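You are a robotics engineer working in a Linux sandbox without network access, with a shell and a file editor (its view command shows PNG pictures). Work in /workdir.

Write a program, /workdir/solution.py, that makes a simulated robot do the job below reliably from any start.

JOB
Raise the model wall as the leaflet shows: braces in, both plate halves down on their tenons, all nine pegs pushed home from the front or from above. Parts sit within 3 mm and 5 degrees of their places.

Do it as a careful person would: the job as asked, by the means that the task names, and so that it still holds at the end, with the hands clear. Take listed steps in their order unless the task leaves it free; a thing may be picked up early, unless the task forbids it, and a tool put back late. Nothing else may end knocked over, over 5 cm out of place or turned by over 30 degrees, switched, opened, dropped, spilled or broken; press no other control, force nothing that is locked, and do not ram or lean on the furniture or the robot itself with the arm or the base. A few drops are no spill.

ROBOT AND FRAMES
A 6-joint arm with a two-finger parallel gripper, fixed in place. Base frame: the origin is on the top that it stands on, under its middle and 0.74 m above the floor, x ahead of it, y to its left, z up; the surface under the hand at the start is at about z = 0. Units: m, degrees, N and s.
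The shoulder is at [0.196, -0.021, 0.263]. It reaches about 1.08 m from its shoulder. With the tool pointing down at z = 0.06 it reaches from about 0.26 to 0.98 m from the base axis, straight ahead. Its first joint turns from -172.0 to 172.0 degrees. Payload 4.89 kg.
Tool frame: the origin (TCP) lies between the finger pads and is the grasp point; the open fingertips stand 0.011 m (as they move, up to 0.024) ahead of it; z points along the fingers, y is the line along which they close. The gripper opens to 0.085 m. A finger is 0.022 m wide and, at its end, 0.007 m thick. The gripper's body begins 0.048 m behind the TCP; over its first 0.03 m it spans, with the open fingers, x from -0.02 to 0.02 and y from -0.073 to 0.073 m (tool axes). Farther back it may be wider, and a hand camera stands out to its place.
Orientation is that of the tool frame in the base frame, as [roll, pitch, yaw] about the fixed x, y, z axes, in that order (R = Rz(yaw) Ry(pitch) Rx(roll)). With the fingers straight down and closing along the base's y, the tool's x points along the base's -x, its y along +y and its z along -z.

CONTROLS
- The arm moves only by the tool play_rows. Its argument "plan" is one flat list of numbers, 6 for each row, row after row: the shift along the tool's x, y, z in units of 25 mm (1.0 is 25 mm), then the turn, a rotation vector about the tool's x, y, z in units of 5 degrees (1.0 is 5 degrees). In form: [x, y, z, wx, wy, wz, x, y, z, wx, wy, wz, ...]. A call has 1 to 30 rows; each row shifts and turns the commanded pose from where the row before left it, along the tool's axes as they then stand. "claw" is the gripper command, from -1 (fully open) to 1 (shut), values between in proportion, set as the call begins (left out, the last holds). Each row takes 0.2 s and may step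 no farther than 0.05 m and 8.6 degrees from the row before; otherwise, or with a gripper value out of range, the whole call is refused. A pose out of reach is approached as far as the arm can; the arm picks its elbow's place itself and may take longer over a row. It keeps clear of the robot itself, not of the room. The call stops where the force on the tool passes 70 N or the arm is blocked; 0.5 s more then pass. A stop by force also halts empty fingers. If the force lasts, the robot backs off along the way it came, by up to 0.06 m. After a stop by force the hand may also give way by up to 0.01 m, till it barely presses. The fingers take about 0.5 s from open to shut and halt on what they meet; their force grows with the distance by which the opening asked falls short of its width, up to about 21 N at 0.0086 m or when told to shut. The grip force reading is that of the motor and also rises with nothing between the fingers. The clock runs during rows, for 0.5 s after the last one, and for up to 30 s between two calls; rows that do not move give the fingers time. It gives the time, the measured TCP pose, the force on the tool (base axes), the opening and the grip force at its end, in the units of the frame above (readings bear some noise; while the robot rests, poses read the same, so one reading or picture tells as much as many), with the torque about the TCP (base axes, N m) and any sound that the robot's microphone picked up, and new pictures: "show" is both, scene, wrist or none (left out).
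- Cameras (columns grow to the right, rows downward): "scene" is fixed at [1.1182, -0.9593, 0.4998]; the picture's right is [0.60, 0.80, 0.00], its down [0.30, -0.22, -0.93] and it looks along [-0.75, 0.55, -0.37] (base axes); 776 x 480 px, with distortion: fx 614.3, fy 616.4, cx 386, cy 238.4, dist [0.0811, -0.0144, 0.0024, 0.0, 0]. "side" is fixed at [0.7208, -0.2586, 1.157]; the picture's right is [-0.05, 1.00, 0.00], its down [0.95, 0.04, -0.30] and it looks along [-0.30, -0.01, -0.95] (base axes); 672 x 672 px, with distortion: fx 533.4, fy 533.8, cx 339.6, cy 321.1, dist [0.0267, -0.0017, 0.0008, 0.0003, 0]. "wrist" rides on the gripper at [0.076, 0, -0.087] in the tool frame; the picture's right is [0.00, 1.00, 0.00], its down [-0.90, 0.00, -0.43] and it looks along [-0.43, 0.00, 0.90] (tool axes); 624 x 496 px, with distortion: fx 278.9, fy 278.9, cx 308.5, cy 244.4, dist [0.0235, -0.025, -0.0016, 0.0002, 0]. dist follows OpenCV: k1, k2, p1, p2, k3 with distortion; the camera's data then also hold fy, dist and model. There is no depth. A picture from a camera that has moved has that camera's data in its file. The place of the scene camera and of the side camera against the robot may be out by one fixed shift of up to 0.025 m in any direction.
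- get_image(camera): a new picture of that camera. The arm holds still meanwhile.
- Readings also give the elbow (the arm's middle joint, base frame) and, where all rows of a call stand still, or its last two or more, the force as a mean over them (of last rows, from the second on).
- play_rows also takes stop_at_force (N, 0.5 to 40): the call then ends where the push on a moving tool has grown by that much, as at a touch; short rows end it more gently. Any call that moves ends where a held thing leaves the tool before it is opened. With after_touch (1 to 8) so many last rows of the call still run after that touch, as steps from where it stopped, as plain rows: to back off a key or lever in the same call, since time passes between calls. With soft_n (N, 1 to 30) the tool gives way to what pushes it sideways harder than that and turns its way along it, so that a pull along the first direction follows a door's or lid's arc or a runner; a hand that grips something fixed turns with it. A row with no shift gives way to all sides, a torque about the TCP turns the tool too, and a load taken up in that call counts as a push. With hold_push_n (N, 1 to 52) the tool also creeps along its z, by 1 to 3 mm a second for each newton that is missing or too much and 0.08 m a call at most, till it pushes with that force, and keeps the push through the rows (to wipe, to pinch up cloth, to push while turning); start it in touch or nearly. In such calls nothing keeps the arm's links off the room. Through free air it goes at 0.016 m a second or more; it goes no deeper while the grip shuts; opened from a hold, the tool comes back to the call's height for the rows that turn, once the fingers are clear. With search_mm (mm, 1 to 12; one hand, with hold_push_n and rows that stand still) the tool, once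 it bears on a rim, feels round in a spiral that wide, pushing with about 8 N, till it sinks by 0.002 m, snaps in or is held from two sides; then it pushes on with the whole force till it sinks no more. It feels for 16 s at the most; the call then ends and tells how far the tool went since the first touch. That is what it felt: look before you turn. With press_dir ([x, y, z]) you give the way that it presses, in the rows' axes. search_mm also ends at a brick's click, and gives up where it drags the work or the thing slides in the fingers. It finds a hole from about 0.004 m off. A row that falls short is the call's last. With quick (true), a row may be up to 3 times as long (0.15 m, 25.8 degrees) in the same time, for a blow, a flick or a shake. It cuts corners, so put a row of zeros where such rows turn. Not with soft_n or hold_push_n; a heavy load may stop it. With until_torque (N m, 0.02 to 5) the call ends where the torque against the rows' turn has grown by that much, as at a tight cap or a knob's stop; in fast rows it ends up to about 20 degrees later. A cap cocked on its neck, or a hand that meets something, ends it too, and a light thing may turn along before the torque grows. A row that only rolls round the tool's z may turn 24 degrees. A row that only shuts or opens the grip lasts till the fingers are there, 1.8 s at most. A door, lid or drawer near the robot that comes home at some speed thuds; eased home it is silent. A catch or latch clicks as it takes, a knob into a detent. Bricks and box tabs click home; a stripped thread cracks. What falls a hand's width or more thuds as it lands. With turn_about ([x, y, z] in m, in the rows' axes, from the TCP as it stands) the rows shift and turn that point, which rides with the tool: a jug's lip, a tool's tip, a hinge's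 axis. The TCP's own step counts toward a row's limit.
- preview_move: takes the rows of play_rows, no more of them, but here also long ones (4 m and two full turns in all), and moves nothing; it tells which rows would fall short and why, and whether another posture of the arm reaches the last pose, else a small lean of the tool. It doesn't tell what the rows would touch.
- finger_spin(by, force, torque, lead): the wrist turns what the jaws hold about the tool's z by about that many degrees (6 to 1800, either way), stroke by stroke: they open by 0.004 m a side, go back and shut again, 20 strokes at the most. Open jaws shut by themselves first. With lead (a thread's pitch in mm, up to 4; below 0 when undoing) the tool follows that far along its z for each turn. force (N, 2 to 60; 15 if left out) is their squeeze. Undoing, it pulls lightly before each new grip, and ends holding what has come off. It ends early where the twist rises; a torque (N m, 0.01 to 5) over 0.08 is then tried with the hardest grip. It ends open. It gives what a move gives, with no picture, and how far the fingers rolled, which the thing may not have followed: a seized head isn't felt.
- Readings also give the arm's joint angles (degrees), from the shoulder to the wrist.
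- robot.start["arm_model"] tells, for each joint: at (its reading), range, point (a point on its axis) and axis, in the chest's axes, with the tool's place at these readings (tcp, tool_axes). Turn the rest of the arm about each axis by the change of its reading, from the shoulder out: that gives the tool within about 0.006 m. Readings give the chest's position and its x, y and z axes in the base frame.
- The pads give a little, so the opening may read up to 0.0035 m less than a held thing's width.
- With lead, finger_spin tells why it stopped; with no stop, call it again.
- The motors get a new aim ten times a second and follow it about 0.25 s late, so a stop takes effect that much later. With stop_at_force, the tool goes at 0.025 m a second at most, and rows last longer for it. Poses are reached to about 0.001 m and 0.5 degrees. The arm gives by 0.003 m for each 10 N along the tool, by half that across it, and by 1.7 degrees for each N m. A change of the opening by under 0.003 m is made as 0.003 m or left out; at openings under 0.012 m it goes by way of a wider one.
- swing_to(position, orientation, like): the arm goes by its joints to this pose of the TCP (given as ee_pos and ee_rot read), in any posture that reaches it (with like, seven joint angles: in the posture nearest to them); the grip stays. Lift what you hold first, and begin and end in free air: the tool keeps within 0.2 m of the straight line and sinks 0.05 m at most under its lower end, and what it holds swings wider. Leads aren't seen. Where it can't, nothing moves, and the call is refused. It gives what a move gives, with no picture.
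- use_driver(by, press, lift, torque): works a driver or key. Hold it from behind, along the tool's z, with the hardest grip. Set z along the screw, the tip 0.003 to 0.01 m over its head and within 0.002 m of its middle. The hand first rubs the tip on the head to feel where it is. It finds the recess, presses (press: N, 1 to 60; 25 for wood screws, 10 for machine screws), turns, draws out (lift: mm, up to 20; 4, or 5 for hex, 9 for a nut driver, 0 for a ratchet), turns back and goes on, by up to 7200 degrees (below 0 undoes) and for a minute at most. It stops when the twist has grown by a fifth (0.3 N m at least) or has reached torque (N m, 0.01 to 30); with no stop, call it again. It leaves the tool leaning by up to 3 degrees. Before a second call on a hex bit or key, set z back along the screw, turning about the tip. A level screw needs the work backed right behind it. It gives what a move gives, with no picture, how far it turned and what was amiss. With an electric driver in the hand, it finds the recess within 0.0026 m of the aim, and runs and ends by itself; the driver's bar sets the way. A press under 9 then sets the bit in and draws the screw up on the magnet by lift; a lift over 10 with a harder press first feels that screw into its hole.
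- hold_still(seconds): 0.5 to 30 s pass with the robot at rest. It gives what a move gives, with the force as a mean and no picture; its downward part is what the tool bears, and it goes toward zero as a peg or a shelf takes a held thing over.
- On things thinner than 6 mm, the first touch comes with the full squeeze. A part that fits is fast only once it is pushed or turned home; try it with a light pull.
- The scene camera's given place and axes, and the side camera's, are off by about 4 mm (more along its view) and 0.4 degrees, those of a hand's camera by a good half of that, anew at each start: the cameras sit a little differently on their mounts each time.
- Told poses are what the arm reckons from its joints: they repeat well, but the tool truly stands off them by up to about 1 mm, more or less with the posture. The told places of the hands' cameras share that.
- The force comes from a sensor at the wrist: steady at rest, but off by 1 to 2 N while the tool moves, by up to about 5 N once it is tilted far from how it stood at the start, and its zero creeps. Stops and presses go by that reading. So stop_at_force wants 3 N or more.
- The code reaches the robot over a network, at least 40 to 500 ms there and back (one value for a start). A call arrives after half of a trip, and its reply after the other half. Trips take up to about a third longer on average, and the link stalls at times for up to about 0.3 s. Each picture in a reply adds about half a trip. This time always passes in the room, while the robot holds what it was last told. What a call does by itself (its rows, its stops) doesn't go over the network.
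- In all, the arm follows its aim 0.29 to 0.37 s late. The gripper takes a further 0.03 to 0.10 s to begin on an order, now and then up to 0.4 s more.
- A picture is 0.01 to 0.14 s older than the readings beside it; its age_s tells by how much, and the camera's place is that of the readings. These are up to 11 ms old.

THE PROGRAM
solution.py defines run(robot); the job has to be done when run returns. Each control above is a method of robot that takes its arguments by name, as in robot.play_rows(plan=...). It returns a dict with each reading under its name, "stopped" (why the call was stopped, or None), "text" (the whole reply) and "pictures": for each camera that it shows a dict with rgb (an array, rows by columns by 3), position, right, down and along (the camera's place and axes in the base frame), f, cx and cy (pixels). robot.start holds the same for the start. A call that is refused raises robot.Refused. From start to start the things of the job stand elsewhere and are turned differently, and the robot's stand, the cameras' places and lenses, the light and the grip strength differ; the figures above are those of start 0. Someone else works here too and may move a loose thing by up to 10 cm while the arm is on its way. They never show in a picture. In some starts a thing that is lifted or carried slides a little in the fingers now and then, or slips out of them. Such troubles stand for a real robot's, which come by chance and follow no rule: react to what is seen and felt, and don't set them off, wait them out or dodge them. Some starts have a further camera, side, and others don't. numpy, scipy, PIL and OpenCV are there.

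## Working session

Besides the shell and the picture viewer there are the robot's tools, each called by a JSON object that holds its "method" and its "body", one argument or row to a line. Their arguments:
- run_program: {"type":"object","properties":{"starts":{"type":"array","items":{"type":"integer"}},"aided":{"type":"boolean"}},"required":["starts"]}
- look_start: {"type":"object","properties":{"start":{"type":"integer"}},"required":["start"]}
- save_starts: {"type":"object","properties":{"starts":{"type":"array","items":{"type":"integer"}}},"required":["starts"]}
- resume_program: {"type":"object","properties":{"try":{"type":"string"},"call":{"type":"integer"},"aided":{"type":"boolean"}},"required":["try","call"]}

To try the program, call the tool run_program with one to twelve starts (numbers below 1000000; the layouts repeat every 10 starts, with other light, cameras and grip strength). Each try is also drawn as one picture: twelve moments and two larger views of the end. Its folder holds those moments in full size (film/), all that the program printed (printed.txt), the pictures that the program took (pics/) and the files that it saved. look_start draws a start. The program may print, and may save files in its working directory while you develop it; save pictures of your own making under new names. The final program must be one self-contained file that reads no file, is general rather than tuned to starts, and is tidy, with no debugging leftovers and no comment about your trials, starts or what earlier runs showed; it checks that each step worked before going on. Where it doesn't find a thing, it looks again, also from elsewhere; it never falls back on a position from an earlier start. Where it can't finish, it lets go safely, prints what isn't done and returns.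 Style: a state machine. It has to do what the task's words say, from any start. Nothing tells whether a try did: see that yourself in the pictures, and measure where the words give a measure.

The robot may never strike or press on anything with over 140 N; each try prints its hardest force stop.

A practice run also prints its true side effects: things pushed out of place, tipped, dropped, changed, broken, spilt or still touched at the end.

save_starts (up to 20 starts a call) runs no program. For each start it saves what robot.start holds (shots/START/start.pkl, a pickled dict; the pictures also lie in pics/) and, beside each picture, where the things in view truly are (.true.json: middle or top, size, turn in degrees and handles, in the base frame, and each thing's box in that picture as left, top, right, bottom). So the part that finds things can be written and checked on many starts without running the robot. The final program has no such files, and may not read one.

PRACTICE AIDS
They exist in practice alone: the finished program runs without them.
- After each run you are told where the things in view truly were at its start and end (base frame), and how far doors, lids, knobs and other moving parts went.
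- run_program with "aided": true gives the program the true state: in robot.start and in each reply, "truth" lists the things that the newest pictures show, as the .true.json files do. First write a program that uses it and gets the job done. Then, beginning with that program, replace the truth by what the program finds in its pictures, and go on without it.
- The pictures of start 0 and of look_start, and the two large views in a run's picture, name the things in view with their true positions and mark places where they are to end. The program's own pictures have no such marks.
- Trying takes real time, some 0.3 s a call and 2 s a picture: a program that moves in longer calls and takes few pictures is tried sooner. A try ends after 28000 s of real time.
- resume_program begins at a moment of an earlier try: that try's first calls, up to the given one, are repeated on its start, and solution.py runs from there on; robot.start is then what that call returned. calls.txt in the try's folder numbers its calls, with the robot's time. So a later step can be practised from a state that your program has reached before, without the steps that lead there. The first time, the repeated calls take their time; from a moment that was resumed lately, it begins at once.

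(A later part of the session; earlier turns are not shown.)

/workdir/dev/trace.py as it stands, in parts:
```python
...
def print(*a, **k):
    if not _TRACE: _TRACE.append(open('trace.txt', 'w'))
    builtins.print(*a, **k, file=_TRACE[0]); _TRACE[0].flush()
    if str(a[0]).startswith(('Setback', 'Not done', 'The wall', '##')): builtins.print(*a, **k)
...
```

View /workdir/runs/041_start219/film.png

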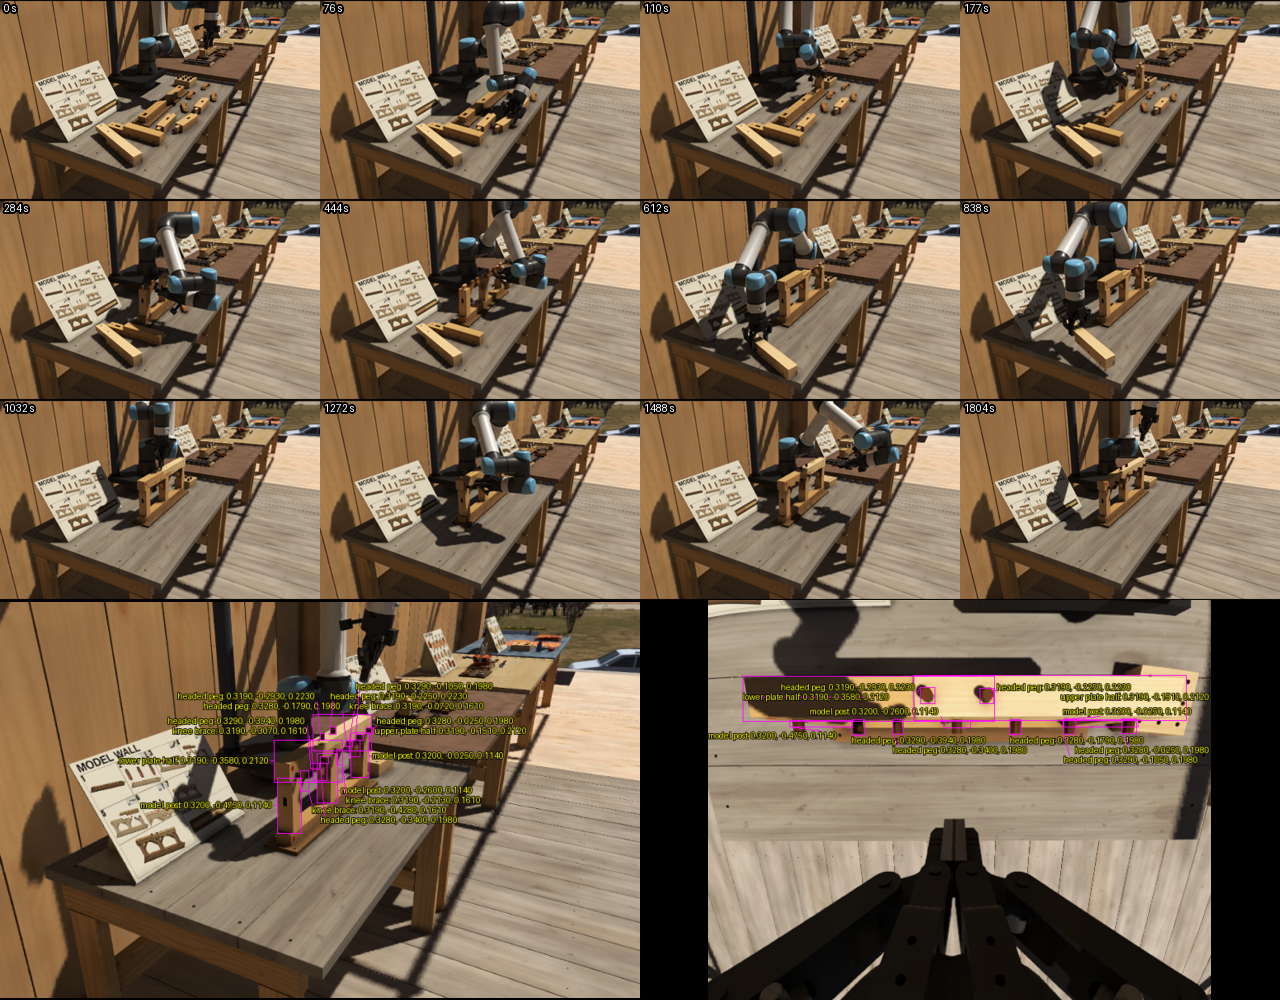

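```bash
cd /workdir; awk '/^sight_tenons \[the upper/{f=1} f{print} /^square/{if(f)exit}' runs/041_start219/trace.txt | awk '/call 306/{f=1} f' | grep -E "upper held|fit upper" | cut -c1-110 | awk 'NR<9 || NR>28'; echo; awk '/call 485 t/{f=1} f{print} /^square/{if(f)exit}' runs/041_start219/trace.txt | cut -c1-150 | head -60; cd dev; export OMP_NUM_THREADS=1; cat showfit.py | head -20
```

```text
    fit upper v[71] [-1.7 -1.9 -0.   0.   0.   0.5] s0.62 n283 
    fit upper held v[72] [-0.8  0.4  1.  -0.   0.4 -0. ] s0.60 n124 
    fit upper held v[72] [ 3.6  0.4  1.   0.   0.4 -0. ] s0.69 n121 
    fit upper held v[72] [ 3.6  0.4  1.   0.   0.4 -0. ] s0.69 n121 
    fit upper held v[73] [-1.6 -0.2 -0.6 -0.  -0.3  0.2] s0.62 n121 
    fit upper held v[73] [-0.7 -0.2 -0.7 -0.  -0.3  0.2] s0.66 n120 
    fit upper held v[73] [-4.  -0.2 -0.7 -0.1 -0.3  0.2] s0.58 n122 
    fit upper held v[74] [ 0.5 -0.2 -0.7 -0.1  0.7 -0.4] s0.58 n120 
    fit upper held v[83] [0.5 0.1 0.7 0.  0.3 0.2] s0.76 n112 
    fit upper held v[84] [ 0.  -0.  -0.4 -0.  -0.4 -0.1] s0.82 n110 
    fit upper held v[85] [-0.4  0.1 -0.4  0.   0.8  0.1] s0.69 n109 
    fit upper held v[85] [-0.5  0.  -0.4  0.   0.9  0.1] s0.70 n110 
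    fit upper held v[85] [ 0.2  0.1 -0.5  0.   0.8  0.1] s0.76 n107 
    fit upper held v[86] [-0.  -0.   0.9 -0.  -1.2 -0.2] s0.68 n107 
    fit upper held v[86] [-0.  -0.   0.9  0.  -1.2 -0.2] s0.70 n108 
    fit upper held v[86] [-6.3  0.   0.8  0.  -1.2 -0.2] s0.50 n116 
    fit upper held v[87] [-0.9 -0.1 -1.1 -0.   0.9  0.1] s0.60 n109 
    fit upper held v[87] [ 0.4 -0.1 -1.1 -0.   1.   0.1] s0.66 n109 
    fit upper held v[87] [-4.6 -0.1 -1.1 -0.1  1.   0.1] s0.59 n116 
    fit upper held v[88] [-0.6 -0.   0.4 -0.  -0.5  0. ] s0.76 n111 
    fit upper held v[89] [0.  0.2 0.  0.1 0.9 0.1] s0.71 n113 
    fit upper held v[89] [-2.   0.   0.6  0.   0.6  0. ] s0.64 n116 
    fit upper held v[89] [-0.8  0.   0.6  0.   0.6  0. ] s0.67 n113 
    fit upper held v[90] [-0.1 -0.1  0.7 -0.  -1.3 -0.2] s0.64 n110 
    fit upper held v[90] [-0.1 -0.1  0.7 -0.  -1.3 -0.2] s0.64 n110 
    fit upper held v[90] [-5.1 -0.   0.6 -0.1 -1.3 -0.2] s0.50 n116 
    fit upper held v[91] [-0.  -0.  -0.2 -0.   0.9  0.1] s0.72 n113 
    fit upper held v[91] [-0.1 -0.  -0.2 -0.   0.9  0.1] s0.71 n113 
    fit upper held v[91] [ 0.8 -0.  -0.2 -0.   0.8  0.1] s0.72 n111 
    fit upper held v[92] [ 0.2  0.1 -0.   0.  -0.8  0. ] s0.62 n112 
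    fit upper held v[92] [ 1.4  0.1  0.1  0.  -1.1 -0.1] s0.62 n107 
    fit upper held v[92] [ 1.2  0.1  0.1  0.  -1.2 -0.1] s0.61 n108 
    fit upper held v[93] [-0.7  0.1 -0.8  0.   0.9  0.1] s0.65 n111 
    fit upper held v[93] [ 0.1  0.1 -0.7  0.   0.9  0.1] s0.65 n113 
    fit upper held v[93] [-9.6  0.  -0.8  0.   1.   0.1] s0.54 n117 
    fit upper held v[94] [-0.1 -0.2  0.2 -0.  -0.6 -0.2] s0.74 n110 
    fit upper held v[94] [-2.2 -0.2  0.2 -0.  -0.6 -0.2] s0.66 n113 
    fit upper held v[94] [-4.6 -0.2  0.2 -0.  -0.6 -0.1] s0.58 n115 
    fit upper held v[95] [-0.  -0.4 -0.3 -0.1  0.6  0. ] s0.48 n111 
    fit upper held v[95] [ 0.2 -0.6 -1.7 -0.2  0.2  0. ] s0.75 n110 
    fit upper held v[96] [-0.5  0.7  2.3  0.2 -0.3 -0.1] s0.64 n112 
    fit upper held v[96] [-2.1  0.7  2.3  0.2 -0.2 -0.1] s0.67 n113 
    fit upper held v[96] [-2.1  0.7  2.3  0.2 -0.2 -0.1] s0.66 n113 
    fit upper held v[97] [-2.8 -0.1 -0.4 -0.1  1.1  0.2] s0.61 n117 
    fit upper held v[97] [-2.7 -0.  -0.7 -0.1  1.   0.1] s0.58 n116 
    fit upper held v[97] [-0.9 -0.1 -0.3 -0.   0.5 -0. ] s0.50 n113 
    fit upper held v[98] [-1.1  0.2  0.3  0.1 -0.5  0. ] s0.59 n118 
    fit upper held v[98] [ 0.6  0.2  0.2  0.1 -0.6  0. ] s0.62 n113 
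    fit upper held v[98] [-4.3  0.2  0.2  0.1 -0.6  0. ] s0.66 n119 
    fit upper held v[99] [-0.1 -0.2 -0.3 -0.1  0.7 -0. ] s0.53 n120 
    fit upper held v[99] [ 2.1 -0.2 -0.3 -0.1  0.7 -0. ] s0.53 n120 
    fit upper held v[99] [ 2.1 -0.3 -0.2 -0.1  0.8  0. ] s0.51 n121 
    fit upper held v[100] [-0.7 -0.2  1.3 -0.1 -1.  -0.4] s0.54 n121 
    fit upper held v[100] [-1.7 -0.2  1.3 -0.  -1.  -0.4] s0.55 n119 
    fit upper held v[100] [-5.9 -0.2  1.2 -0.1 -0.9 -0.4] s0.64 n120 
    fit upper held v[101] [ 0.4  0.4 -1.2  0.1  1.1  0.6] s0.62 n118 
    fit upper held v[101] [-0.6  0.   0.1  0.  -1.  -0. ] s0.71 n116 
    fit upper held v[101] [-9.9  0.1 -0.3  0.  -1.1 -0. ] s0.54 n118 
    fit upper v[108] [ 0.7  0.3 -0.3  0.2  0.3 -0. ] s1.00 n296 
    fit upper held v[109] [ 0.2  0.5  1.1  0.   0.3 -0.1] s0.78 n126 
    fit upper held v[110] [-0.8 -0.3  2.8 -0.   0.9  0.2] s0.79 n134 
    fit upper held v[111] [ 0.1  0.   0.1 -0.   0.   0. ] s0.83 n134 
    fit upper held v[112] [ 0.   0.  -0.  -0.  -0.1 -0. ] s0.84 n134 
    fit upper v[114] [ 1.   0.5 -0.7  0.7  0.   0.3] s0.92 n606 [ 0.7 -0.4 -0.1  0.7  0.   0.1]

search [the upper plate half] call 485 t 874
    find upper v[103] ['[-470   10    1    0    1 -113] s0.97'] others [87.4 79.  70.3 65.5] 3s
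    find upper v[104, 105] ['[-470    9    0    0    0 -113] s0.99'] others [70.7 69.8 66.  64.7] 4s
choose [the upper plate half] call 491 t 886
    job the upper plate half [-470    9    0    0    0 -113] cost 1.7  0s
sight_tenons [the upper plate half] call 491 t 886
    fit wall v[106, 107] [ 0.4 -0.1  0.1  0.1 -0.  -0.1] s0.79 n2535 
    fit brace v[106, 107] [-0.1  0.   0.5 -0.4  0.1 -0.2] s0.74 n474 [ 0.   0.   0.3 -0.4  0.1 -0.2]
    fit brace v[106, 107] [-0.   0.1  0.2  0.2  0.   0.8] s0.70 n510 [ 0.  -0.7  0.2  0.2  0.   0.8]
    fit post v[106, 107] [-0.1 -0.   0.2  0.   0.   0.4] s0.83 n668 [-0.1  0.   0.2  0.   0.   0.4]
approach [the upper plate half] call 495 t 898
    fit upper v[108] [ 0.7  0.3 -0.3  0.2  0.3 -0. ] s1.00 n296 
grasp [the upper plate half] call 498 t 907
    width 44.1
lift [the upper plate half] call 500 t 913
    fit upper held v[109] [ 0.2  0.5  1.1  0.   0.3 -0.1] s0.78 n126 
carry [the upper plate half] call 502 t 917
    fit upper held v[110] [-0.8 -0.3  2.8 -0.   0.9  0.2] s0.79 n134 
    fit wall v[110] [ 0.7  0.2 -0.1 -0.   0.2 -0. ] s0.88 n616 
present [the upper plate half] call 504 t 923
    fit upper held v[111] [ 0.1  0.   0.1 -0.   0.   0. ] s0.83 n134 
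    fit wall v[110, 111] [ 0.7  0.2 -0.1 -0.   0.2 -0. ] s0.88 n616 
insert [the upper plate half] call 505 t 928
    feed 33.4 | 27.0:0,1,8 27.0:3,3,14
    fit upper held v[112] [ 0.   0.  -0.  -0.  -0.1 -0. ] s0.84 n134 
    lacking 0.6
release [the upper plate half] call 522 t 950
    lacking 0.6
check [the upper plate half] call 526 t 957
    fit wall v[114] [ 0.1  0.4  0.2 -0.1 -0.1 -0.1] s0.82 n925 
    fit upper v[114] [ 1.   0.5 -0.7  0.7  0.   0.3] s0.92 n606 [ 0.7 -0.4 -0.1  0.7  0.   0.1]
    lacking -0.1
choose [the upper plate half] call 528 t 963
square [peg 1] call 528 t 963
from util import *
def load_fit(run,f):
    nums,things=pickle.load(open(f,'rb'))
    vs=load_views(run,nums)
    return vs,[Thing(SH[k],T,h) for k,T,h in things]
if __name__=='__main__':
    run=sys.argv[1]; ims=[]
    for pat in sys.argv[2:]:
        for f in sorted(glob.glob(f'/workdir/runs/{run}/fit{pat}*.pkl')):
            vs,things=load_fit(run,f)
            ims+=[overlay(v,things,1.3,farthest=.4) for v in vs]
    while len(ims)%2: ims.append(ims[0]*0)
    cv2.imwrite('/workdir/v/a.png',np.vstack([np.hstack(ims[i:i+2]) for i in range(0,len(ims),2)]))
```

```bash
cd /workdir; cat build.sh; ./build.sh; wc -l solution.py; grep -n -i -E "trace|debug|open\(|savez|imwrite|truth|pickle" solution.py | head -20; diff -r src src_v7 && echo same; sed -n 1,60p solution.py
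```

```text
#!/bin/bash
# usage: build.sh [extra dev files]
cd /workdir; cat src/[0-9]*.py "$@" > solution.py; cat src/[0-9]*.py > dev/lib.py; python3 -m py_compile solution.py
2289 solution.py
83:    cosine = (np.trace(A[:3, :3].T @ B[:3, :3]) - 1) / 2
167:        """The same, but closer to the truth beyond edges and corners."""
same
"""Raises the model wall as its leaflet shows: posts, braces, lower plate half, upper plate half, lap pegs, front pegs.

Everything is found and measured with the hand's camera, by fitting the edges of the kit's shapes to its pictures.
The state machine that does the job is the class Builder, at the end.
"""

import collections
import contextlib
import itertools

import cv2
import numpy as np
from scipy.optimize import linprog
from scipy.spatial import ConvexHull
from scipy.spatial.transform import Rotation

MM = 0.001
DEG = np.pi / 180
EX, EY, EZ = np.eye(3)


# ---------------------------------------------------------------- poses

def unit(v):
    v = np.asarray(v, float)
    return v / (np.linalg.norm(v, axis=-1, keepdims=True) + 1e-12)


def pose(position=(0, 0, 0), rotation=None):
    T = np.eye(4)
    T[:3, 3] = position
    if rotation is not None:
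        T[:3, :3] = rotation
    return T


def shift(x=0.0, y=0.0, z=0.0):
    return pose((x, y, z))


def spin(rotvec):
    return cv2.Rodrigues(np.asarray(rotvec, float).reshape(3, 1))[0]


def turn(axis, degrees):
    return pose(rotation=spin(np.asarray(axis) * degrees * DEG))


def about(point, axis, degrees):
    """A turn about a line through a point."""
    return pose(point) @ turn(unit(axis), degrees) @ pose(-point)


def twist(x):
    return pose(x[:3], spin(x[3:]))


def rotvec(T):
    return Rotation.from_matrix(T[:3, :3]).as_rotvec()
```

{"method": "run_program", "body": {
  "starts": [300,301,302,303,304,305,306,307,308,309],
  "aided": false
}}

```text
start 300: the program ran to its end; ended at 1346 s after 785 calls; force stops 0; side effects: none; picture: runs/042_start300/film.png
truly, at the start (base frame, m): model post middle [0.494, -0.444, 0.02], turned 77.0 degrees; model post middle [0.378, -0.414, 0.02], turned 82.0 degrees; model post middle [0.486, -0.189, 0.02], turned 109.0 degrees; knee brace middle [0.399, -0.215, 0.009], turned 92.0 degrees; knee brace middle [0.379, -0.029, 0.009], turned 77.0 degrees; knee brace middle [0.466, -0.003, 0.009], turned 70.0 degrees; knee brace middle [0.457, 0.142, 0.009], turned 98.0 degrees; lower plate half middle [0.303, -0.624, 0.024], turned -176.0 degrees; upper plate half middle [0.31, -0.766, 0.024], turned 165.0 degrees; headed peg middle [0.282, 0.13, 0.037], turned 94.0 degrees; headed peg middle [0.242, 0.127, 0.037], turned 94.0 degrees; headed peg middle [0.202, 0.125, 0.037], turned 94.0 degrees; headed peg middle [0.28, 0.17, 0.037], turned 94.0 degrees; headed peg middle [0.24, 0.167, 0.037], turned 94.0 degrees; headed peg middle [0.2, 0.165, 0.037], turned 94.0 degrees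; headed peg middle [0.277, 0.21, 0.037], turned 94.0 degrees
truly, at the end (base frame, m): model post middle [0.27, -0.475, 0.114], turned -90.0 degrees; model post middle [0.27, -0.26, 0.114], turned 90.0 degrees; model post middle [0.27, -0.025, 0.114], turned -91.0 degrees; knee brace middle [0.27, -0.072, 0.161], turned -90.0 degrees; knee brace middle [0.27, -0.213, 0.161], turned -90.0 degrees; knee brace middle [0.27, -0.307, 0.161], turned -90.0 degrees; knee brace middle [0.27, -0.428, 0.161], turned -90.0 degrees; lower plate half middle [0.27, -0.359, 0.212], turned 90.0 degrees; upper plate half middle [0.27, -0.152, 0.212], turned 90.0 degrees; headed peg middle [0.279, -0.395, 0.198], turned -90.0 degrees; headed peg middle [0.279, -0.18, 0.198], turned -90.0 degrees; headed peg middle [0.28, -0.025, 0.198], turned -90.0 degrees; headed peg middle [0.27, -0.226, 0.223], turned 90.0 degrees; headed peg middle [0.279, -0.341, 0.198], turned -90.0 degrees; headed peg middle [0.28, -0.106, 0.198], turned -86.0 degrees; headed peg middle [0.27, -0.294, 0.223], turned 0.0 degrees
The wall is raised and pegged.

start 301: the program ran to its end; ended at 1301 s after 773 calls; force stops 0; side effects: none; picture: runs/042_start301/film.png
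truly, at the start (base frame, m): model post middle [0.527, -0.424, 0.02], turned 91.0 degrees; model post middle [0.439, -0.399, 0.02], turned 83.0 degrees; model post middle [0.544, -0.187, 0.02], turned 86.0 degrees; knee brace middle [0.422, -0.207, 0.009], turned 101.0 degrees; knee brace middle [0.433, -0.062, 0.009], turned 116.0 degrees; knee brace middle [0.539, 0.041, 0.009], turned 80.0 degrees; knee brace middle [0.428, 0.138, 0.009], turned 97.0 degrees; lower plate half middle [0.323, -0.602, 0.024], turned 171.0 degrees; upper plate half middle [0.394, -0.71, 0.024], turned 178.0 degrees; headed peg middle [0.31, 0.12, 0.037], turned 65.0 degrees; headed peg middle [0.274, 0.137, 0.037], turned 65.0 degrees; headed peg middle [0.237, 0.154, 0.037], turned 65.0 degrees; headed peg middle [0.327, 0.156, 0.037], turned 65.0 degrees; headed peg middle [0.29, 0.173, 0.037], turned 65.0 degrees; headed peg middle [0.254, 0.19, 0.037], turned 65.0 degrees; headed peg middle [0.344, 0.192, 0.037], turned 65.0 degrees
truly, at the end (base frame, m): model post middle [0.32, -0.025, 0.114], turned 89.0 degrees; model post middle [0.32, -0.26, 0.114], turned 90.0 degrees; model post middle [0.32, -0.475, 0.114], turned -90.0 degrees; knee brace middle [0.319, -0.307, 0.161], turned -90.0 degrees; knee brace middle [0.32, -0.213, 0.161], turned -90.0 degrees; knee brace middle [0.32, -0.428, 0.161], turned -90.0 degrees; knee brace middle [0.32, -0.072, 0.161], turned -90.0 degrees; lower plate half middle [0.32, -0.358, 0.212], turned 90.0 degrees; upper plate half middle [0.32, -0.151, 0.212], turned 90.0 degrees; headed peg middle [0.329, -0.179, 0.198], turned -132.0 degrees; headed peg middle [0.329, -0.105, 0.198], turned -90.0 degrees; headed peg middle [0.33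, -0.025, 0.198], turned -88.0 degrees; headed peg middle [0.329, -0.394, 0.198], turned -90.0 degrees; headed peg middle [0.329, -0.34, 0.198], turned -90.0 degrees; headed peg middle [0.328, -0.26, 0.198], turned -90.0 degrees; headed peg middle [0.32, -0.294, 0.223], turned 1.0 degrees
The wall is raised and pegged.

start 302: the program ran to its end; ended at 1377 s after 813 calls; force stops 0; side effects: none; picture: runs/042_start302/film.png
truly, at the start (base frame, m): model post middle [0.539, -0.421, 0.02], turned 100.0 degrees; model post middle [0.441, -0.407, 0.02], turned 86.0 degrees; model post middle [0.544, -0.183, 0.02], turned 80.0 degrees; knee brace middle [0.451, -0.196, 0.009], turned 82.0 degrees; knee brace middle [0.405, -0.041, 0.009], turned 91.0 degrees; knee brace middle [0.532, 0.025, 0.009], turned 93.0 degrees; knee brace middle [0.416, 0.18, 0.009], turned 85.0 degrees; lower plate half middle [0.327, -0.591, 0.024], turned 11.0 degrees; upper plate half middle [0.296, -0.744, 0.024], turned -156.0 degrees; headed peg middle [0.354, 0.107, 0.037], turned 88.0 degrees; headed peg middle [0.314, 0.108, 0.037], turned 88.0 degrees; headed peg middle [0.274, 0.11, 0.037], turned 88.0 degrees; headed peg middle [0.355, 0.147, 0.037], turned 88.0 degrees; headed peg middle [0.315, 0.148, 0.037], turned 88.0 degrees; headed peg middle [0.275, 0.15, 0.037], turned 88.0 degrees; headed peg middle [0.356, 0.187, 0.037], turned 88.0 degrees
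truly, at the end (base frame, m): model post middle [0.32, -0.025, 0.114], turned 90.0 degrees; model post middle [0.32, -0.26, 0.114], turned 90.0 degrees; model post middle [0.32, -0.475, 0.114], turned -90.0 degrees; knee brace middle [0.32, -0.307, 0.161], turned -90.0 degrees; knee brace middle [0.32, -0.213, 0.161], turned -90.0 degrees; knee brace middle [0.32, -0.428, 0.161], turned -90.0 degrees; knee brace middle [0.32, -0.072, 0.161], turned -90.0 degrees; lower plate half middle [0.319, -0.359, 0.212], turned 90.0 degrees; upper plate half middle [0.32, -0.152, 0.212], turned 90.0 degrees; headed peg middle [0.329, -0.395, 0.198], turned -90.0 degrees; headed peg middle [0.328, -0.26, 0.198], turned -155.0 degrees; headed peg middle [0.329, -0.025, 0.198], turned -90.0 degrees; headed peg middle [0.32, -0.226, 0.223], turned 46.0 degrees; headed peg middle [0.328, -0.341, 0.198], turned -90.0 degrees; headed peg middle [0.329, -0.106, 0.198], turned -85.0 degrees; headed peg middle [0.32, -0.294, 0.223], turned -89.0 degrees
Setback in approach: the part has been moved
The wall is raised and pegged.

start 303: the program ran to its end; ended at 1353 s after 771 calls; force stops 0; side effects: none; picture: runs/042_start303/film.png
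truly, at the start (base frame, m): model post middle [0.517, -0.415, 0.02], turned 89.0 degrees; model post middle [0.423, -0.407, 0.02], turned 92.0 degrees; model post middle [0.552, -0.202, 0.02], turned 94.0 degrees; knee brace middle [0.421, -0.21, 0.009], turned 93.0 degrees; knee brace middle [0.415, -0.018, 0.009], turned 100.0 degrees; knee brace middle [0.507, 0.023, 0.009], turned 104.0 degrees; knee brace middle [0.39, 0.146, 0.009], turned 65.0 degrees; lower plate half middle [0.409, -0.583, 0.024], turned -176.0 degrees; upper plate half middle [0.431, -0.697, 0.024], turned -15.0 degrees; headed peg middle [0.307, 0.118, 0.037], turned 93.0 degrees; headed peg middle [0.267, 0.116, 0.037], turned 93.0 degrees; headed peg middle [0.227, 0.115, 0.037], turned 93.0 degrees; headed peg middle [0.305, 0.158, 0.037], turned 93.0 degrees; headed peg middle [0.265, 0.156, 0.037], turned 93.0 degrees; headed peg middle [0.225, 0.155, 0.037], turned 93.0 degrees; headed peg middle [0.303, 0.198, 0.037], turned 93.0 degrees
truly, at the end (base frame, m): model post middle [0.32, -0.26, 0.114], turned 90.0 degrees; model post middle [0.32, -0.025, 0.114], turned 90.0 degrees; model post middle [0.32, -0.475, 0.114], turned -90.0 degrees; knee brace middle [0.32, -0.307, 0.161], turned -90.0 degrees; knee brace middle [0.32, -0.213, 0.161], turned -90.0 degrees; knee brace middle [0.32, -0.428, 0.161], turned -90.0 degrees; knee brace middle [0.32, -0.072, 0.161], turned -90.0 degrees; lower plate half middle [0.32, -0.358, 0.212], turned 90.0 degrees; upper plate half middle [0.32, -0.151, 0.212], turned 90.0 degrees; headed peg middle [0.329, -0.394, 0.198], turned -90.0 degrees; headed peg middle [0.329, -0.179, 0.198], turned -105.0 degrees; headed peg middle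 [0.329, -0.024, 0.198], turned 92.0 degrees; headed peg middle [0.319, -0.225, 0.223], turned 62.0 degrees; headed peg middle [0.329, -0.34, 0.198], turned -90.0 degrees; headed peg middle [0.33, -0.105, 0.198], turned -90.0 degrees; headed peg middle [0.32, -0.293, 0.223], turned -59.0 degrees
The wall is raised and pegged.

start 304: the program ran to its end; ended at 1291 s after 763 calls; force stops 0; side effects: none; picture: runs/042_start304/film.png
truly, at the start (base frame, m): model post middle [0.678, 0.052, 0.02], turned 139.0 degrees; model post middle [0.598, 0.002, 0.02], turned 138.0 degrees; model post middle [0.527, 0.225, 0.02], turned 155.0 degrees; knee brace middle [0.458, 0.126, 0.009], turned 133.0 degrees; knee brace middle [0.332, 0.29, 0.009], turned 152.0 degrees; knee brace middle [0.362, 0.365, 0.009], turned 129.0 degrees; knee brace middle [0.218, 0.462, 0.009], turned 98.0 degrees; lower plate half middle [0.687, -0.157, 0.024], turned 43.0 degrees; upper plate half middle [0.736, -0.27, 0.024], turned -150.0 degrees; headed peg middle [0.156, 0.322, 0.037], turned 107.0 degrees; headed peg middle [0.118, 0.31, 0.037], turned 107.0 degrees; headed peg middle [0.08, 0.298, 0.037], turned 107.0 degrees; headed peg middle [0.144, 0.36, 0.037], turned 107.0 degrees; headed peg middle [0.106, 0.348, 0.037], turned 107.0 degrees; headed peg middle [0.068, 0.336, 0.037], turned 107.0 degrees; headed peg middle [0.132, 0.399, 0.037], turned 107.0 degrees
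truly, at the end (base frame, m): model post middle [0.562, -0.11, 0.114], turned -45.0 degrees; model post middle [0.41, 0.042, 0.114], turned -45.0 degrees; model post middle [0.244, 0.208, 0.114], turned -45.0 degrees; knee brace middle [0.277, 0.175, 0.161], turned -45.0 degrees; knee brace middle [0.376, 0.076, 0.161], turned -45.0 degrees; knee brace middle [0.443, 0.009, 0.161], turned -45.0 degrees; knee brace middle [0.529, -0.076, 0.161], turned -45.0 degrees; lower plate half middle [0.479, -0.028, 0.212], turned 135.0 degrees; upper plate half middle [0.333, 0.119, 0.212], turned 135.0 degrees; headed peg middle [0.359, 0.106, 0.198], turned 135.0 degrees; headed peg middle [0.307, 0.158, 0.198], turned 140.0 degrees; headed peg middle [0.251, 0.216, 0.198], turned -43.0 degrees; headed peg middle [0.416, 0.048, 0.198], turned 135.0 degrees; headed peg middle [0.512, -0.046, 0.198], turned -47.0 degrees; headed peg middle [0.473, -0.008, 0.198], turned 149.0 degrees; headed peg middle [0.433, 0.019, 0.223], turned 76.0 degrees
Setback in lift: the part slipped out of the fingers
The wall is raised and pegged.

start 305: the program ran to its end; ended at 1345 s after 846 calls; force stops 0; side effects: none; picture: runs/042_start305/film.png
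truly, at the start (base frame, m): model post middle [0.609, 0.162, 0.02], turned 134.0 degrees; model post middle [0.546, 0.054, 0.02], turned 121.0 degrees; model post middle [0.456, 0.326, 0.02], turned 132.0 degrees; knee brace middle [0.437, 0.221, 0.009], turned -54.0 degrees; knee brace middle [0.323, 0.322, 0.009], turned 127.0 degrees; knee brace middle [0.313, 0.477, 0.009], turned 145.0 degrees; knee brace middle [0.143, 0.457, 0.009], turned 150.0 degrees; lower plate half middle [0.606, -0.138, 0.024], turned -134.0 degrees; upper plate half middle [0.699, -0.221, 0.024], turned 52.0 degrees; headed peg middle [0.083, 0.339, 0.037], turned 146.0 degrees; headed peg middle [0.06, 0.306, 0.037], turned 146.0 degrees; headed peg middle [0.038, 0.272, 0.037], turned 146.0 degrees; headed peg middle [0.05, 0.361, 0.037], turned 146.0 degrees; headed peg middle [0.027, 0.328, 0.037], turned 146.0 degrees; headed peg middle [0.005, 0.295, 0.037], turned 146.0 degrees; headed peg middle [0.016, 0.384, 0.037], turned 146.0 degrees
truly, at the end (base frame, m): model post middle [0.491, -0.039, 0.114], turned -45.0 degrees; model post middle [0.339, 0.113, 0.114], turned -45.0 degrees; model post middle [0.173, 0.279, 0.114], turned -45.0 degrees; knee brace middle [0.206, 0.246, 0.161], turned -45.0 degrees; knee brace middle [0.305, 0.146, 0.161], turned -45.0 degrees; knee brace middle [0.458, -0.006, 0.161], turned -45.0 degrees; knee brace middle [0.372, 0.079, 0.161], turned -45.0 degrees; lower plate half middle [0.408, 0.043, 0.212], turned 135.0 degrees; upper plate half middle [0.262, 0.19, 0.212], turned 135.0 degrees; headed peg middle [0.44, 0.024, 0.198], turned 135.0 degrees; headed peg middle [0.288, 0.176, 0.198], turned 135.0 degrees; headed peg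 middle [0.18, 0.286, 0.198], turned -45.0 degrees; headed peg middle [0.315, 0.137, 0.223], turned 134.0 degrees; headed peg middle [0.402, 0.062, 0.198], turned 135.0 degrees; headed peg middle [0.237, 0.229, 0.198], turned -40.0 degrees; headed peg middle [0.363, 0.089, 0.223], turned 136.0 degrees
Setback in lift: the part slipped out of the fingers
The wall is raised and pegged.

start 306: the program ran to its end; ended at 1497 s after 784 calls; force stops 0; side effects: none; picture: runs/042_start306/film.png
truly, at the start (base frame, m): model post middle [0.531, -0.43, 0.02], turned 82.0 degrees; model post middle [0.457, -0.427, 0.02], turned 89.0 degrees; model post middle [0.518, -0.203, 0.02], turned 81.0 degrees; knee brace middle [0.427, -0.216, 0.009], turned 82.0 degrees; knee brace middle [0.431, -0.064, 0.009], turned 92.0 degrees; knee brace middle [0.529, 0.034, 0.009], turned 72.0 degrees; knee brace middle [0.435, 0.155, 0.009], turned 107.0 degrees; lower plate half middle [0.424, -0.594, 0.024], turned 180.0 degrees; upper plate half middle [0.404, -0.715, 0.024], turned -21.0 degrees; headed peg middle [0.315, 0.118, 0.037], turned 98.0 degrees; headed peg middle [0.275, 0.112, 0.037], turned 98.0 degrees; headed peg middle [0.236, 0.106, 0.037], turned 98.0 degrees; headed peg middle [0.309, 0.157, 0.037], turned 98.0 degrees; headed peg middle [0.269, 0.151, 0.037], turned 98.0 degrees; headed peg middle [0.23, 0.146, 0.037], turned 98.0 degrees; headed peg middle [0.303, 0.197, 0.037], turned 98.0 degrees
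truly, at the end (base frame, m): model post middle [0.32, -0.025, 0.114], turned -91.0 degrees; model post middle [0.32, -0.26, 0.114], turned 90.0 degrees; model post middle [0.32, -0.475, 0.114], turned -90.0 degrees; knee brace middle [0.32, -0.307, 0.161], turned -90.0 degrees; knee brace middle [0.319, -0.213, 0.161], turned -90.0 degrees; knee brace middle [0.319, -0.428, 0.161], turned -90.0 degrees; knee brace middle [0.32, -0.072, 0.161], turned -90.0 degrees; lower plate half middle [0.319, -0.358, 0.212], turned 90.0 degrees; upper plate half middle [0.319, -0.151, 0.212], turned 90.0 degrees; headed peg middle [0.328, -0.475, 0.198], turned 12.0 degrees; headed peg middle [0.329, -0.179, 0.198], turned -90.0 degrees; headed peg middle [0.33, -0.025, 0.198], turned 92.0 degrees; headed peg middle [0.319, -0.226, 0.223], turned 30.0 degrees; headed peg middle [0.329, -0.34, 0.198], turned -90.0 degrees; headed peg middle [0.33, -0.105, 0.198], turned -90.0 degrees; headed peg middle [0.319, -0.294, 0.223], turned 30.0 degrees
The wall is raised and pegged.

start 307: the program ran to its end; ended at 1889 s after 1137 calls; force stops 0; side effects: none; picture: runs/042_start307/film.png
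truly, at the start (base frame, m): model post middle [0.523, -0.41, 0.02], turned 91.0 degrees; model post middle [0.442, -0.391, 0.02], turned 98.0 degrees; model post middle [0.542, -0.195, 0.02], turned 86.0 degrees; knee brace middle [0.43, -0.219, 0.009], turned 137.0 degrees; knee brace middle [0.457, -0.075, 0.009], turned 79.0 degrees; knee brace middle [0.533, 0.003, 0.009], turned 84.0 degrees; knee brace middle [0.462, 0.172, 0.009], turned 120.0 degrees; lower plate half middle [0.353, -0.587, 0.024], turned -6.0 degrees; upper plate half middle [0.406, -0.74, 0.024], turned 178.0 degrees; headed peg middle [0.297, 0.126, 0.037], turned 95.0 degrees; headed peg middle [0.257, 0.122, 0.037], turned 95.0 degrees; headed peg middle [0.217, 0.119, 0.037], turned 95.0 degrees; headed peg middle [0.293, 0.166, 0.037], turned 95.0 degrees; headed peg middle [0.253, 0.162, 0.037], turned 95.0 degrees; headed peg middle [0.214, 0.159, 0.037], turned 95.0 degrees; headed peg middle [0.29, 0.205, 0.037], turned 95.0 degrees
truly, at the end (base frame, m): model post middle [0.32, -0.475, 0.114], turned -90.0 degrees; model post middle [0.32, -0.26, 0.114], turned -90.0 degrees; model post middle [0.32, -0.025, 0.114], turned 90.0 degrees; knee brace middle [0.32, -0.073, 0.161], turned -90.0 degrees; knee brace middle [0.319, -0.213, 0.161], turned -90.0 degrees; knee brace middle [0.319, -0.428, 0.161], turned -90.0 degrees; knee brace middle [0.32, -0.307, 0.161], turned -90.0 degrees; lower plate half middle [0.319, -0.359, 0.212], turned 90.0 degrees; upper plate half middle [0.319, -0.152, 0.212], turned 90.0 degrees; headed peg middle [0.329, -0.395, 0.198], turned -100.0 degrees; headed peg middle [0.329, -0.106, 0.198], turned 93.0 degrees; headed peg middle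 [0.329, -0.026, 0.198], turned -91.0 degrees; headed peg middle [0.319, -0.226, 0.223], turned 36.0 degrees; headed peg middle [0.33, -0.26, 0.198], turned 84.0 degrees; headed peg middle [0.329, -0.18, 0.198], turned -90.0 degrees; headed peg middle [0.319, -0.294, 0.223], turned 29.0 degrees
Setback in carry: the part slipped out of the fingers
Setback in lift: the part doesn't sit in the fingers as it should
Setback in lift: the part doesn't sit in the fingers as it should
Setback in lift: the part doesn't sit in the fingers as it should
Setback in lift: the part doesn't sit in the fingers as it should
Setback in lift: the part doesn't sit in the fingers as it should
Setback in lift: the part doesn't sit in the fingers as it should
The wall is raised and pegged.

start 308: the program ran to its end; ended at 3381 s after 1563 calls; force stops 5, the hardest at 92 N; side effects: none; picture: runs/042_start308/film.png
truly, at the start (base frame, m): model post middle [0.66, 0.082, 0.02], turned 123.0 degrees; model post middle [0.598, 0.007, 0.02], turned 129.0 degrees; model post middle [0.505, 0.237, 0.02], turned 150.0 degrees; knee brace middle [0.436, 0.148, 0.009], turned 129.0 degrees; knee brace middle [0.318, 0.259, 0.009], turned 131.0 degrees; knee brace middle [0.352, 0.377, 0.009], turned 151.0 degrees; knee brace middle [0.188, 0.444, 0.009], turned 132.0 degrees; lower plate half middle [0.712, -0.098, 0.024], turned -132.0 degrees; upper plate half middle [0.777, -0.229, 0.024], turned -150.0 degrees; headed peg middle [0.166, 0.34, 0.037], turned 127.0 degrees; headed peg middle [0.134, 0.317, 0.037], turned 127.0 degrees; headed peg middle [0.102, 0.293, 0.037], turned 127.0 degrees; headed peg middle [0.142, 0.372, 0.037], turned 127.0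 degrees; headed peg middle [0.11, 0.349, 0.037], turned 127.0 degrees; headed peg middle [0.078, 0.325, 0.037], turned 127.0 degrees; headed peg middle [0.118, 0.405, 0.037], turned 127.0 degrees
truly, at the end (base frame, m): model post middle [0.562, -0.11, 0.114], turned -45.0 degrees; model post middle [0.41, 0.042, 0.114], turned -45.0 degrees; model post middle [0.244, 0.209, 0.114], turned 135.0 degrees; knee brace middle [0.376, 0.075, 0.161], turned -45.0 degrees; knee brace middle [0.276, 0.175, 0.161], turned -45.0 degrees; knee brace middle [0.528, -0.077, 0.161], turned -45.0 degrees; knee brace middle [0.443, 0.009, 0.161], turned -45.0 degrees; lower plate half middle [0.479, -0.028, 0.212], turned 135.0 degrees; upper plate half middle [0.332, 0.118, 0.212], turned 135.0 degrees; headed peg middle [0.359, 0.105, 0.198], turned -45.0 degrees; headed peg middle [0.306, 0.157, 0.198], turned 135.0 degrees; headed peg middle [0.25, 0.216, 0.198], turned 135.0 degrees; headed peg middle [0.416, 0.048, 0.198], turned -45.0 degrees; headed peg middle [0.473, -0.008, 0.198], turned -45.0 degrees; headed peg middle [0.511, -0.047, 0.198], turned -45.0 degrees; headed peg middle [0.568, -0.104, 0.198], turned -45.0 degrees
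Setback in carry: the part slipped out of the fingers
Setback in shove: no part for the left post can be taken
Setback in shove: no part for the left post can be taken
Setback in approach: the part has been moved
Setback in approach: the part has been moved
Setback in approach: the part has been moved
Setback in approach: the part has been moved
Setback in lift: the part slipped out of the fingers
Setback in shove: no part for peg 9 can be taken
The wall is raised and pegged.

start 309: the program ran to its end; ended at 1527 s after 820 calls; force stops 0; side effects: none; picture: runs/042_start309/film.png
truly, at the start (base frame, m): model post middle [0.531, -0.414, 0.02], turned 79.0 degrees; model post middle [0.442, -0.469, 0.02], turned 90.0 degrees; model post middle [0.528, -0.18, 0.02], turned 90.0 degrees; knee brace middle [0.442, -0.227, 0.009], turned 119.0 degrees; knee brace middle [0.408, -0.034, 0.009], turned 94.0 degrees; knee brace middle [0.549, 0.002, 0.009], turned 106.0 degrees; knee brace middle [0.441, 0.164, 0.009], turned 89.0 degrees; lower plate half middle [0.344, -0.615, 0.024], turned 179.0 degrees; upper plate half middle [0.332, -0.736, 0.024], turned -23.0 degrees; headed peg middle [0.33, 0.104, 0.037], turned 85.0 degrees; headed peg middle [0.29, 0.107, 0.037], turned 85.0 degrees; headed peg middle [0.25, 0.11, 0.037], turned 85.0 degrees; headed peg middle [0.333, 0.144, 0.037], turned 85.0 degrees; headed peg middle [0.294, 0.147, 0.037], turned 85.0 degrees; headed peg middle [0.254, 0.15, 0.037], turned 85.0 degrees; headed peg middle [0.337, 0.184, 0.037], turned 85.0 degrees
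truly, at the end (base frame, m): model post middle [0.32, -0.025, 0.114], turned 90.0 degrees; model post middle [0.32, -0.26, 0.114], turned 90.0 degrees; model post middle [0.32, -0.475, 0.114], turned -90.0 degrees; knee brace middle [0.32, -0.213, 0.161], turned -90.0 degrees; knee brace middle [0.32, -0.072, 0.161], turned -90.0 degrees; knee brace middle [0.32, -0.428, 0.161], turned -90.0 degrees; knee brace middle [0.32, -0.307, 0.161], turned -90.0 degrees; lower plate half middle [0.319, -0.359, 0.212], turned 90.0 degrees; upper plate half middle [0.32, -0.151, 0.212], turned 90.0 degrees; headed peg middle [0.33, -0.395, 0.198], turned -90.0 degrees; headed peg middle [0.329, -0.179, 0.198], turned -92.0 degrees; headed peg middle [0.33, -0.025, 0.198], turned -90.0 degrees; headed peg middle [0.32, -0.226, 0.223], turned 179.0 degrees; headed peg middle [0.329, -0.341, 0.198], turned 102.0 degrees; headed peg middle [0.329, -0.105, 0.198], turned 90.0 degrees; headed peg middle [0.32, -0.294, 0.223], turned -179.0 degrees
Setback in approach: the part has been moved
The wall is raised and pegged.
```

```bash
cd /workdir; python3 -c "
from PIL import Image
im=Image.open('runs/042_start300/film.png'); print(im.size)"; ls runs/042_start300 | head -20; ls runs/042_start300/film | head -30; cat runs/042_start308/printed.txt | head -40; grep -n -i -E "stop" runs/042_start308/calls.txt | grep -v stop_at_force | head -20; head -5 runs/042_start308/calls.txt
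```

```text
(1280, 1000)
calls.txt
film
film.png
pics
printed.txt
solution.py
00_0s.png
01_42s.png
02_106s.png
03_158s.png
04_223s.png
05_311s.png
06_480s.png
07_660s.png
08_820s.png
09_971s.png
10_1200s.png
11_1346s.png
Setback in carry: the part slipped out of the fingers
Setback in shove: no part for the left post can be taken
Setback in shove: no part for the left post can be taken
Setback in approach: the part has been moved
Setback in approach: the part has been moved
Setback in approach: the part has been moved
Setback in approach: the part has been moved
Setback in lift: the part slipped out of the fingers
Setback in shove: no part for peg 9 can be taken
The wall is raised and pegged.
1 1.6 s play_rows
2 2.0 s preview_move
3 5.2 s play_rows
4 8.3 s preview_move
5 11.6 s play_rows
```

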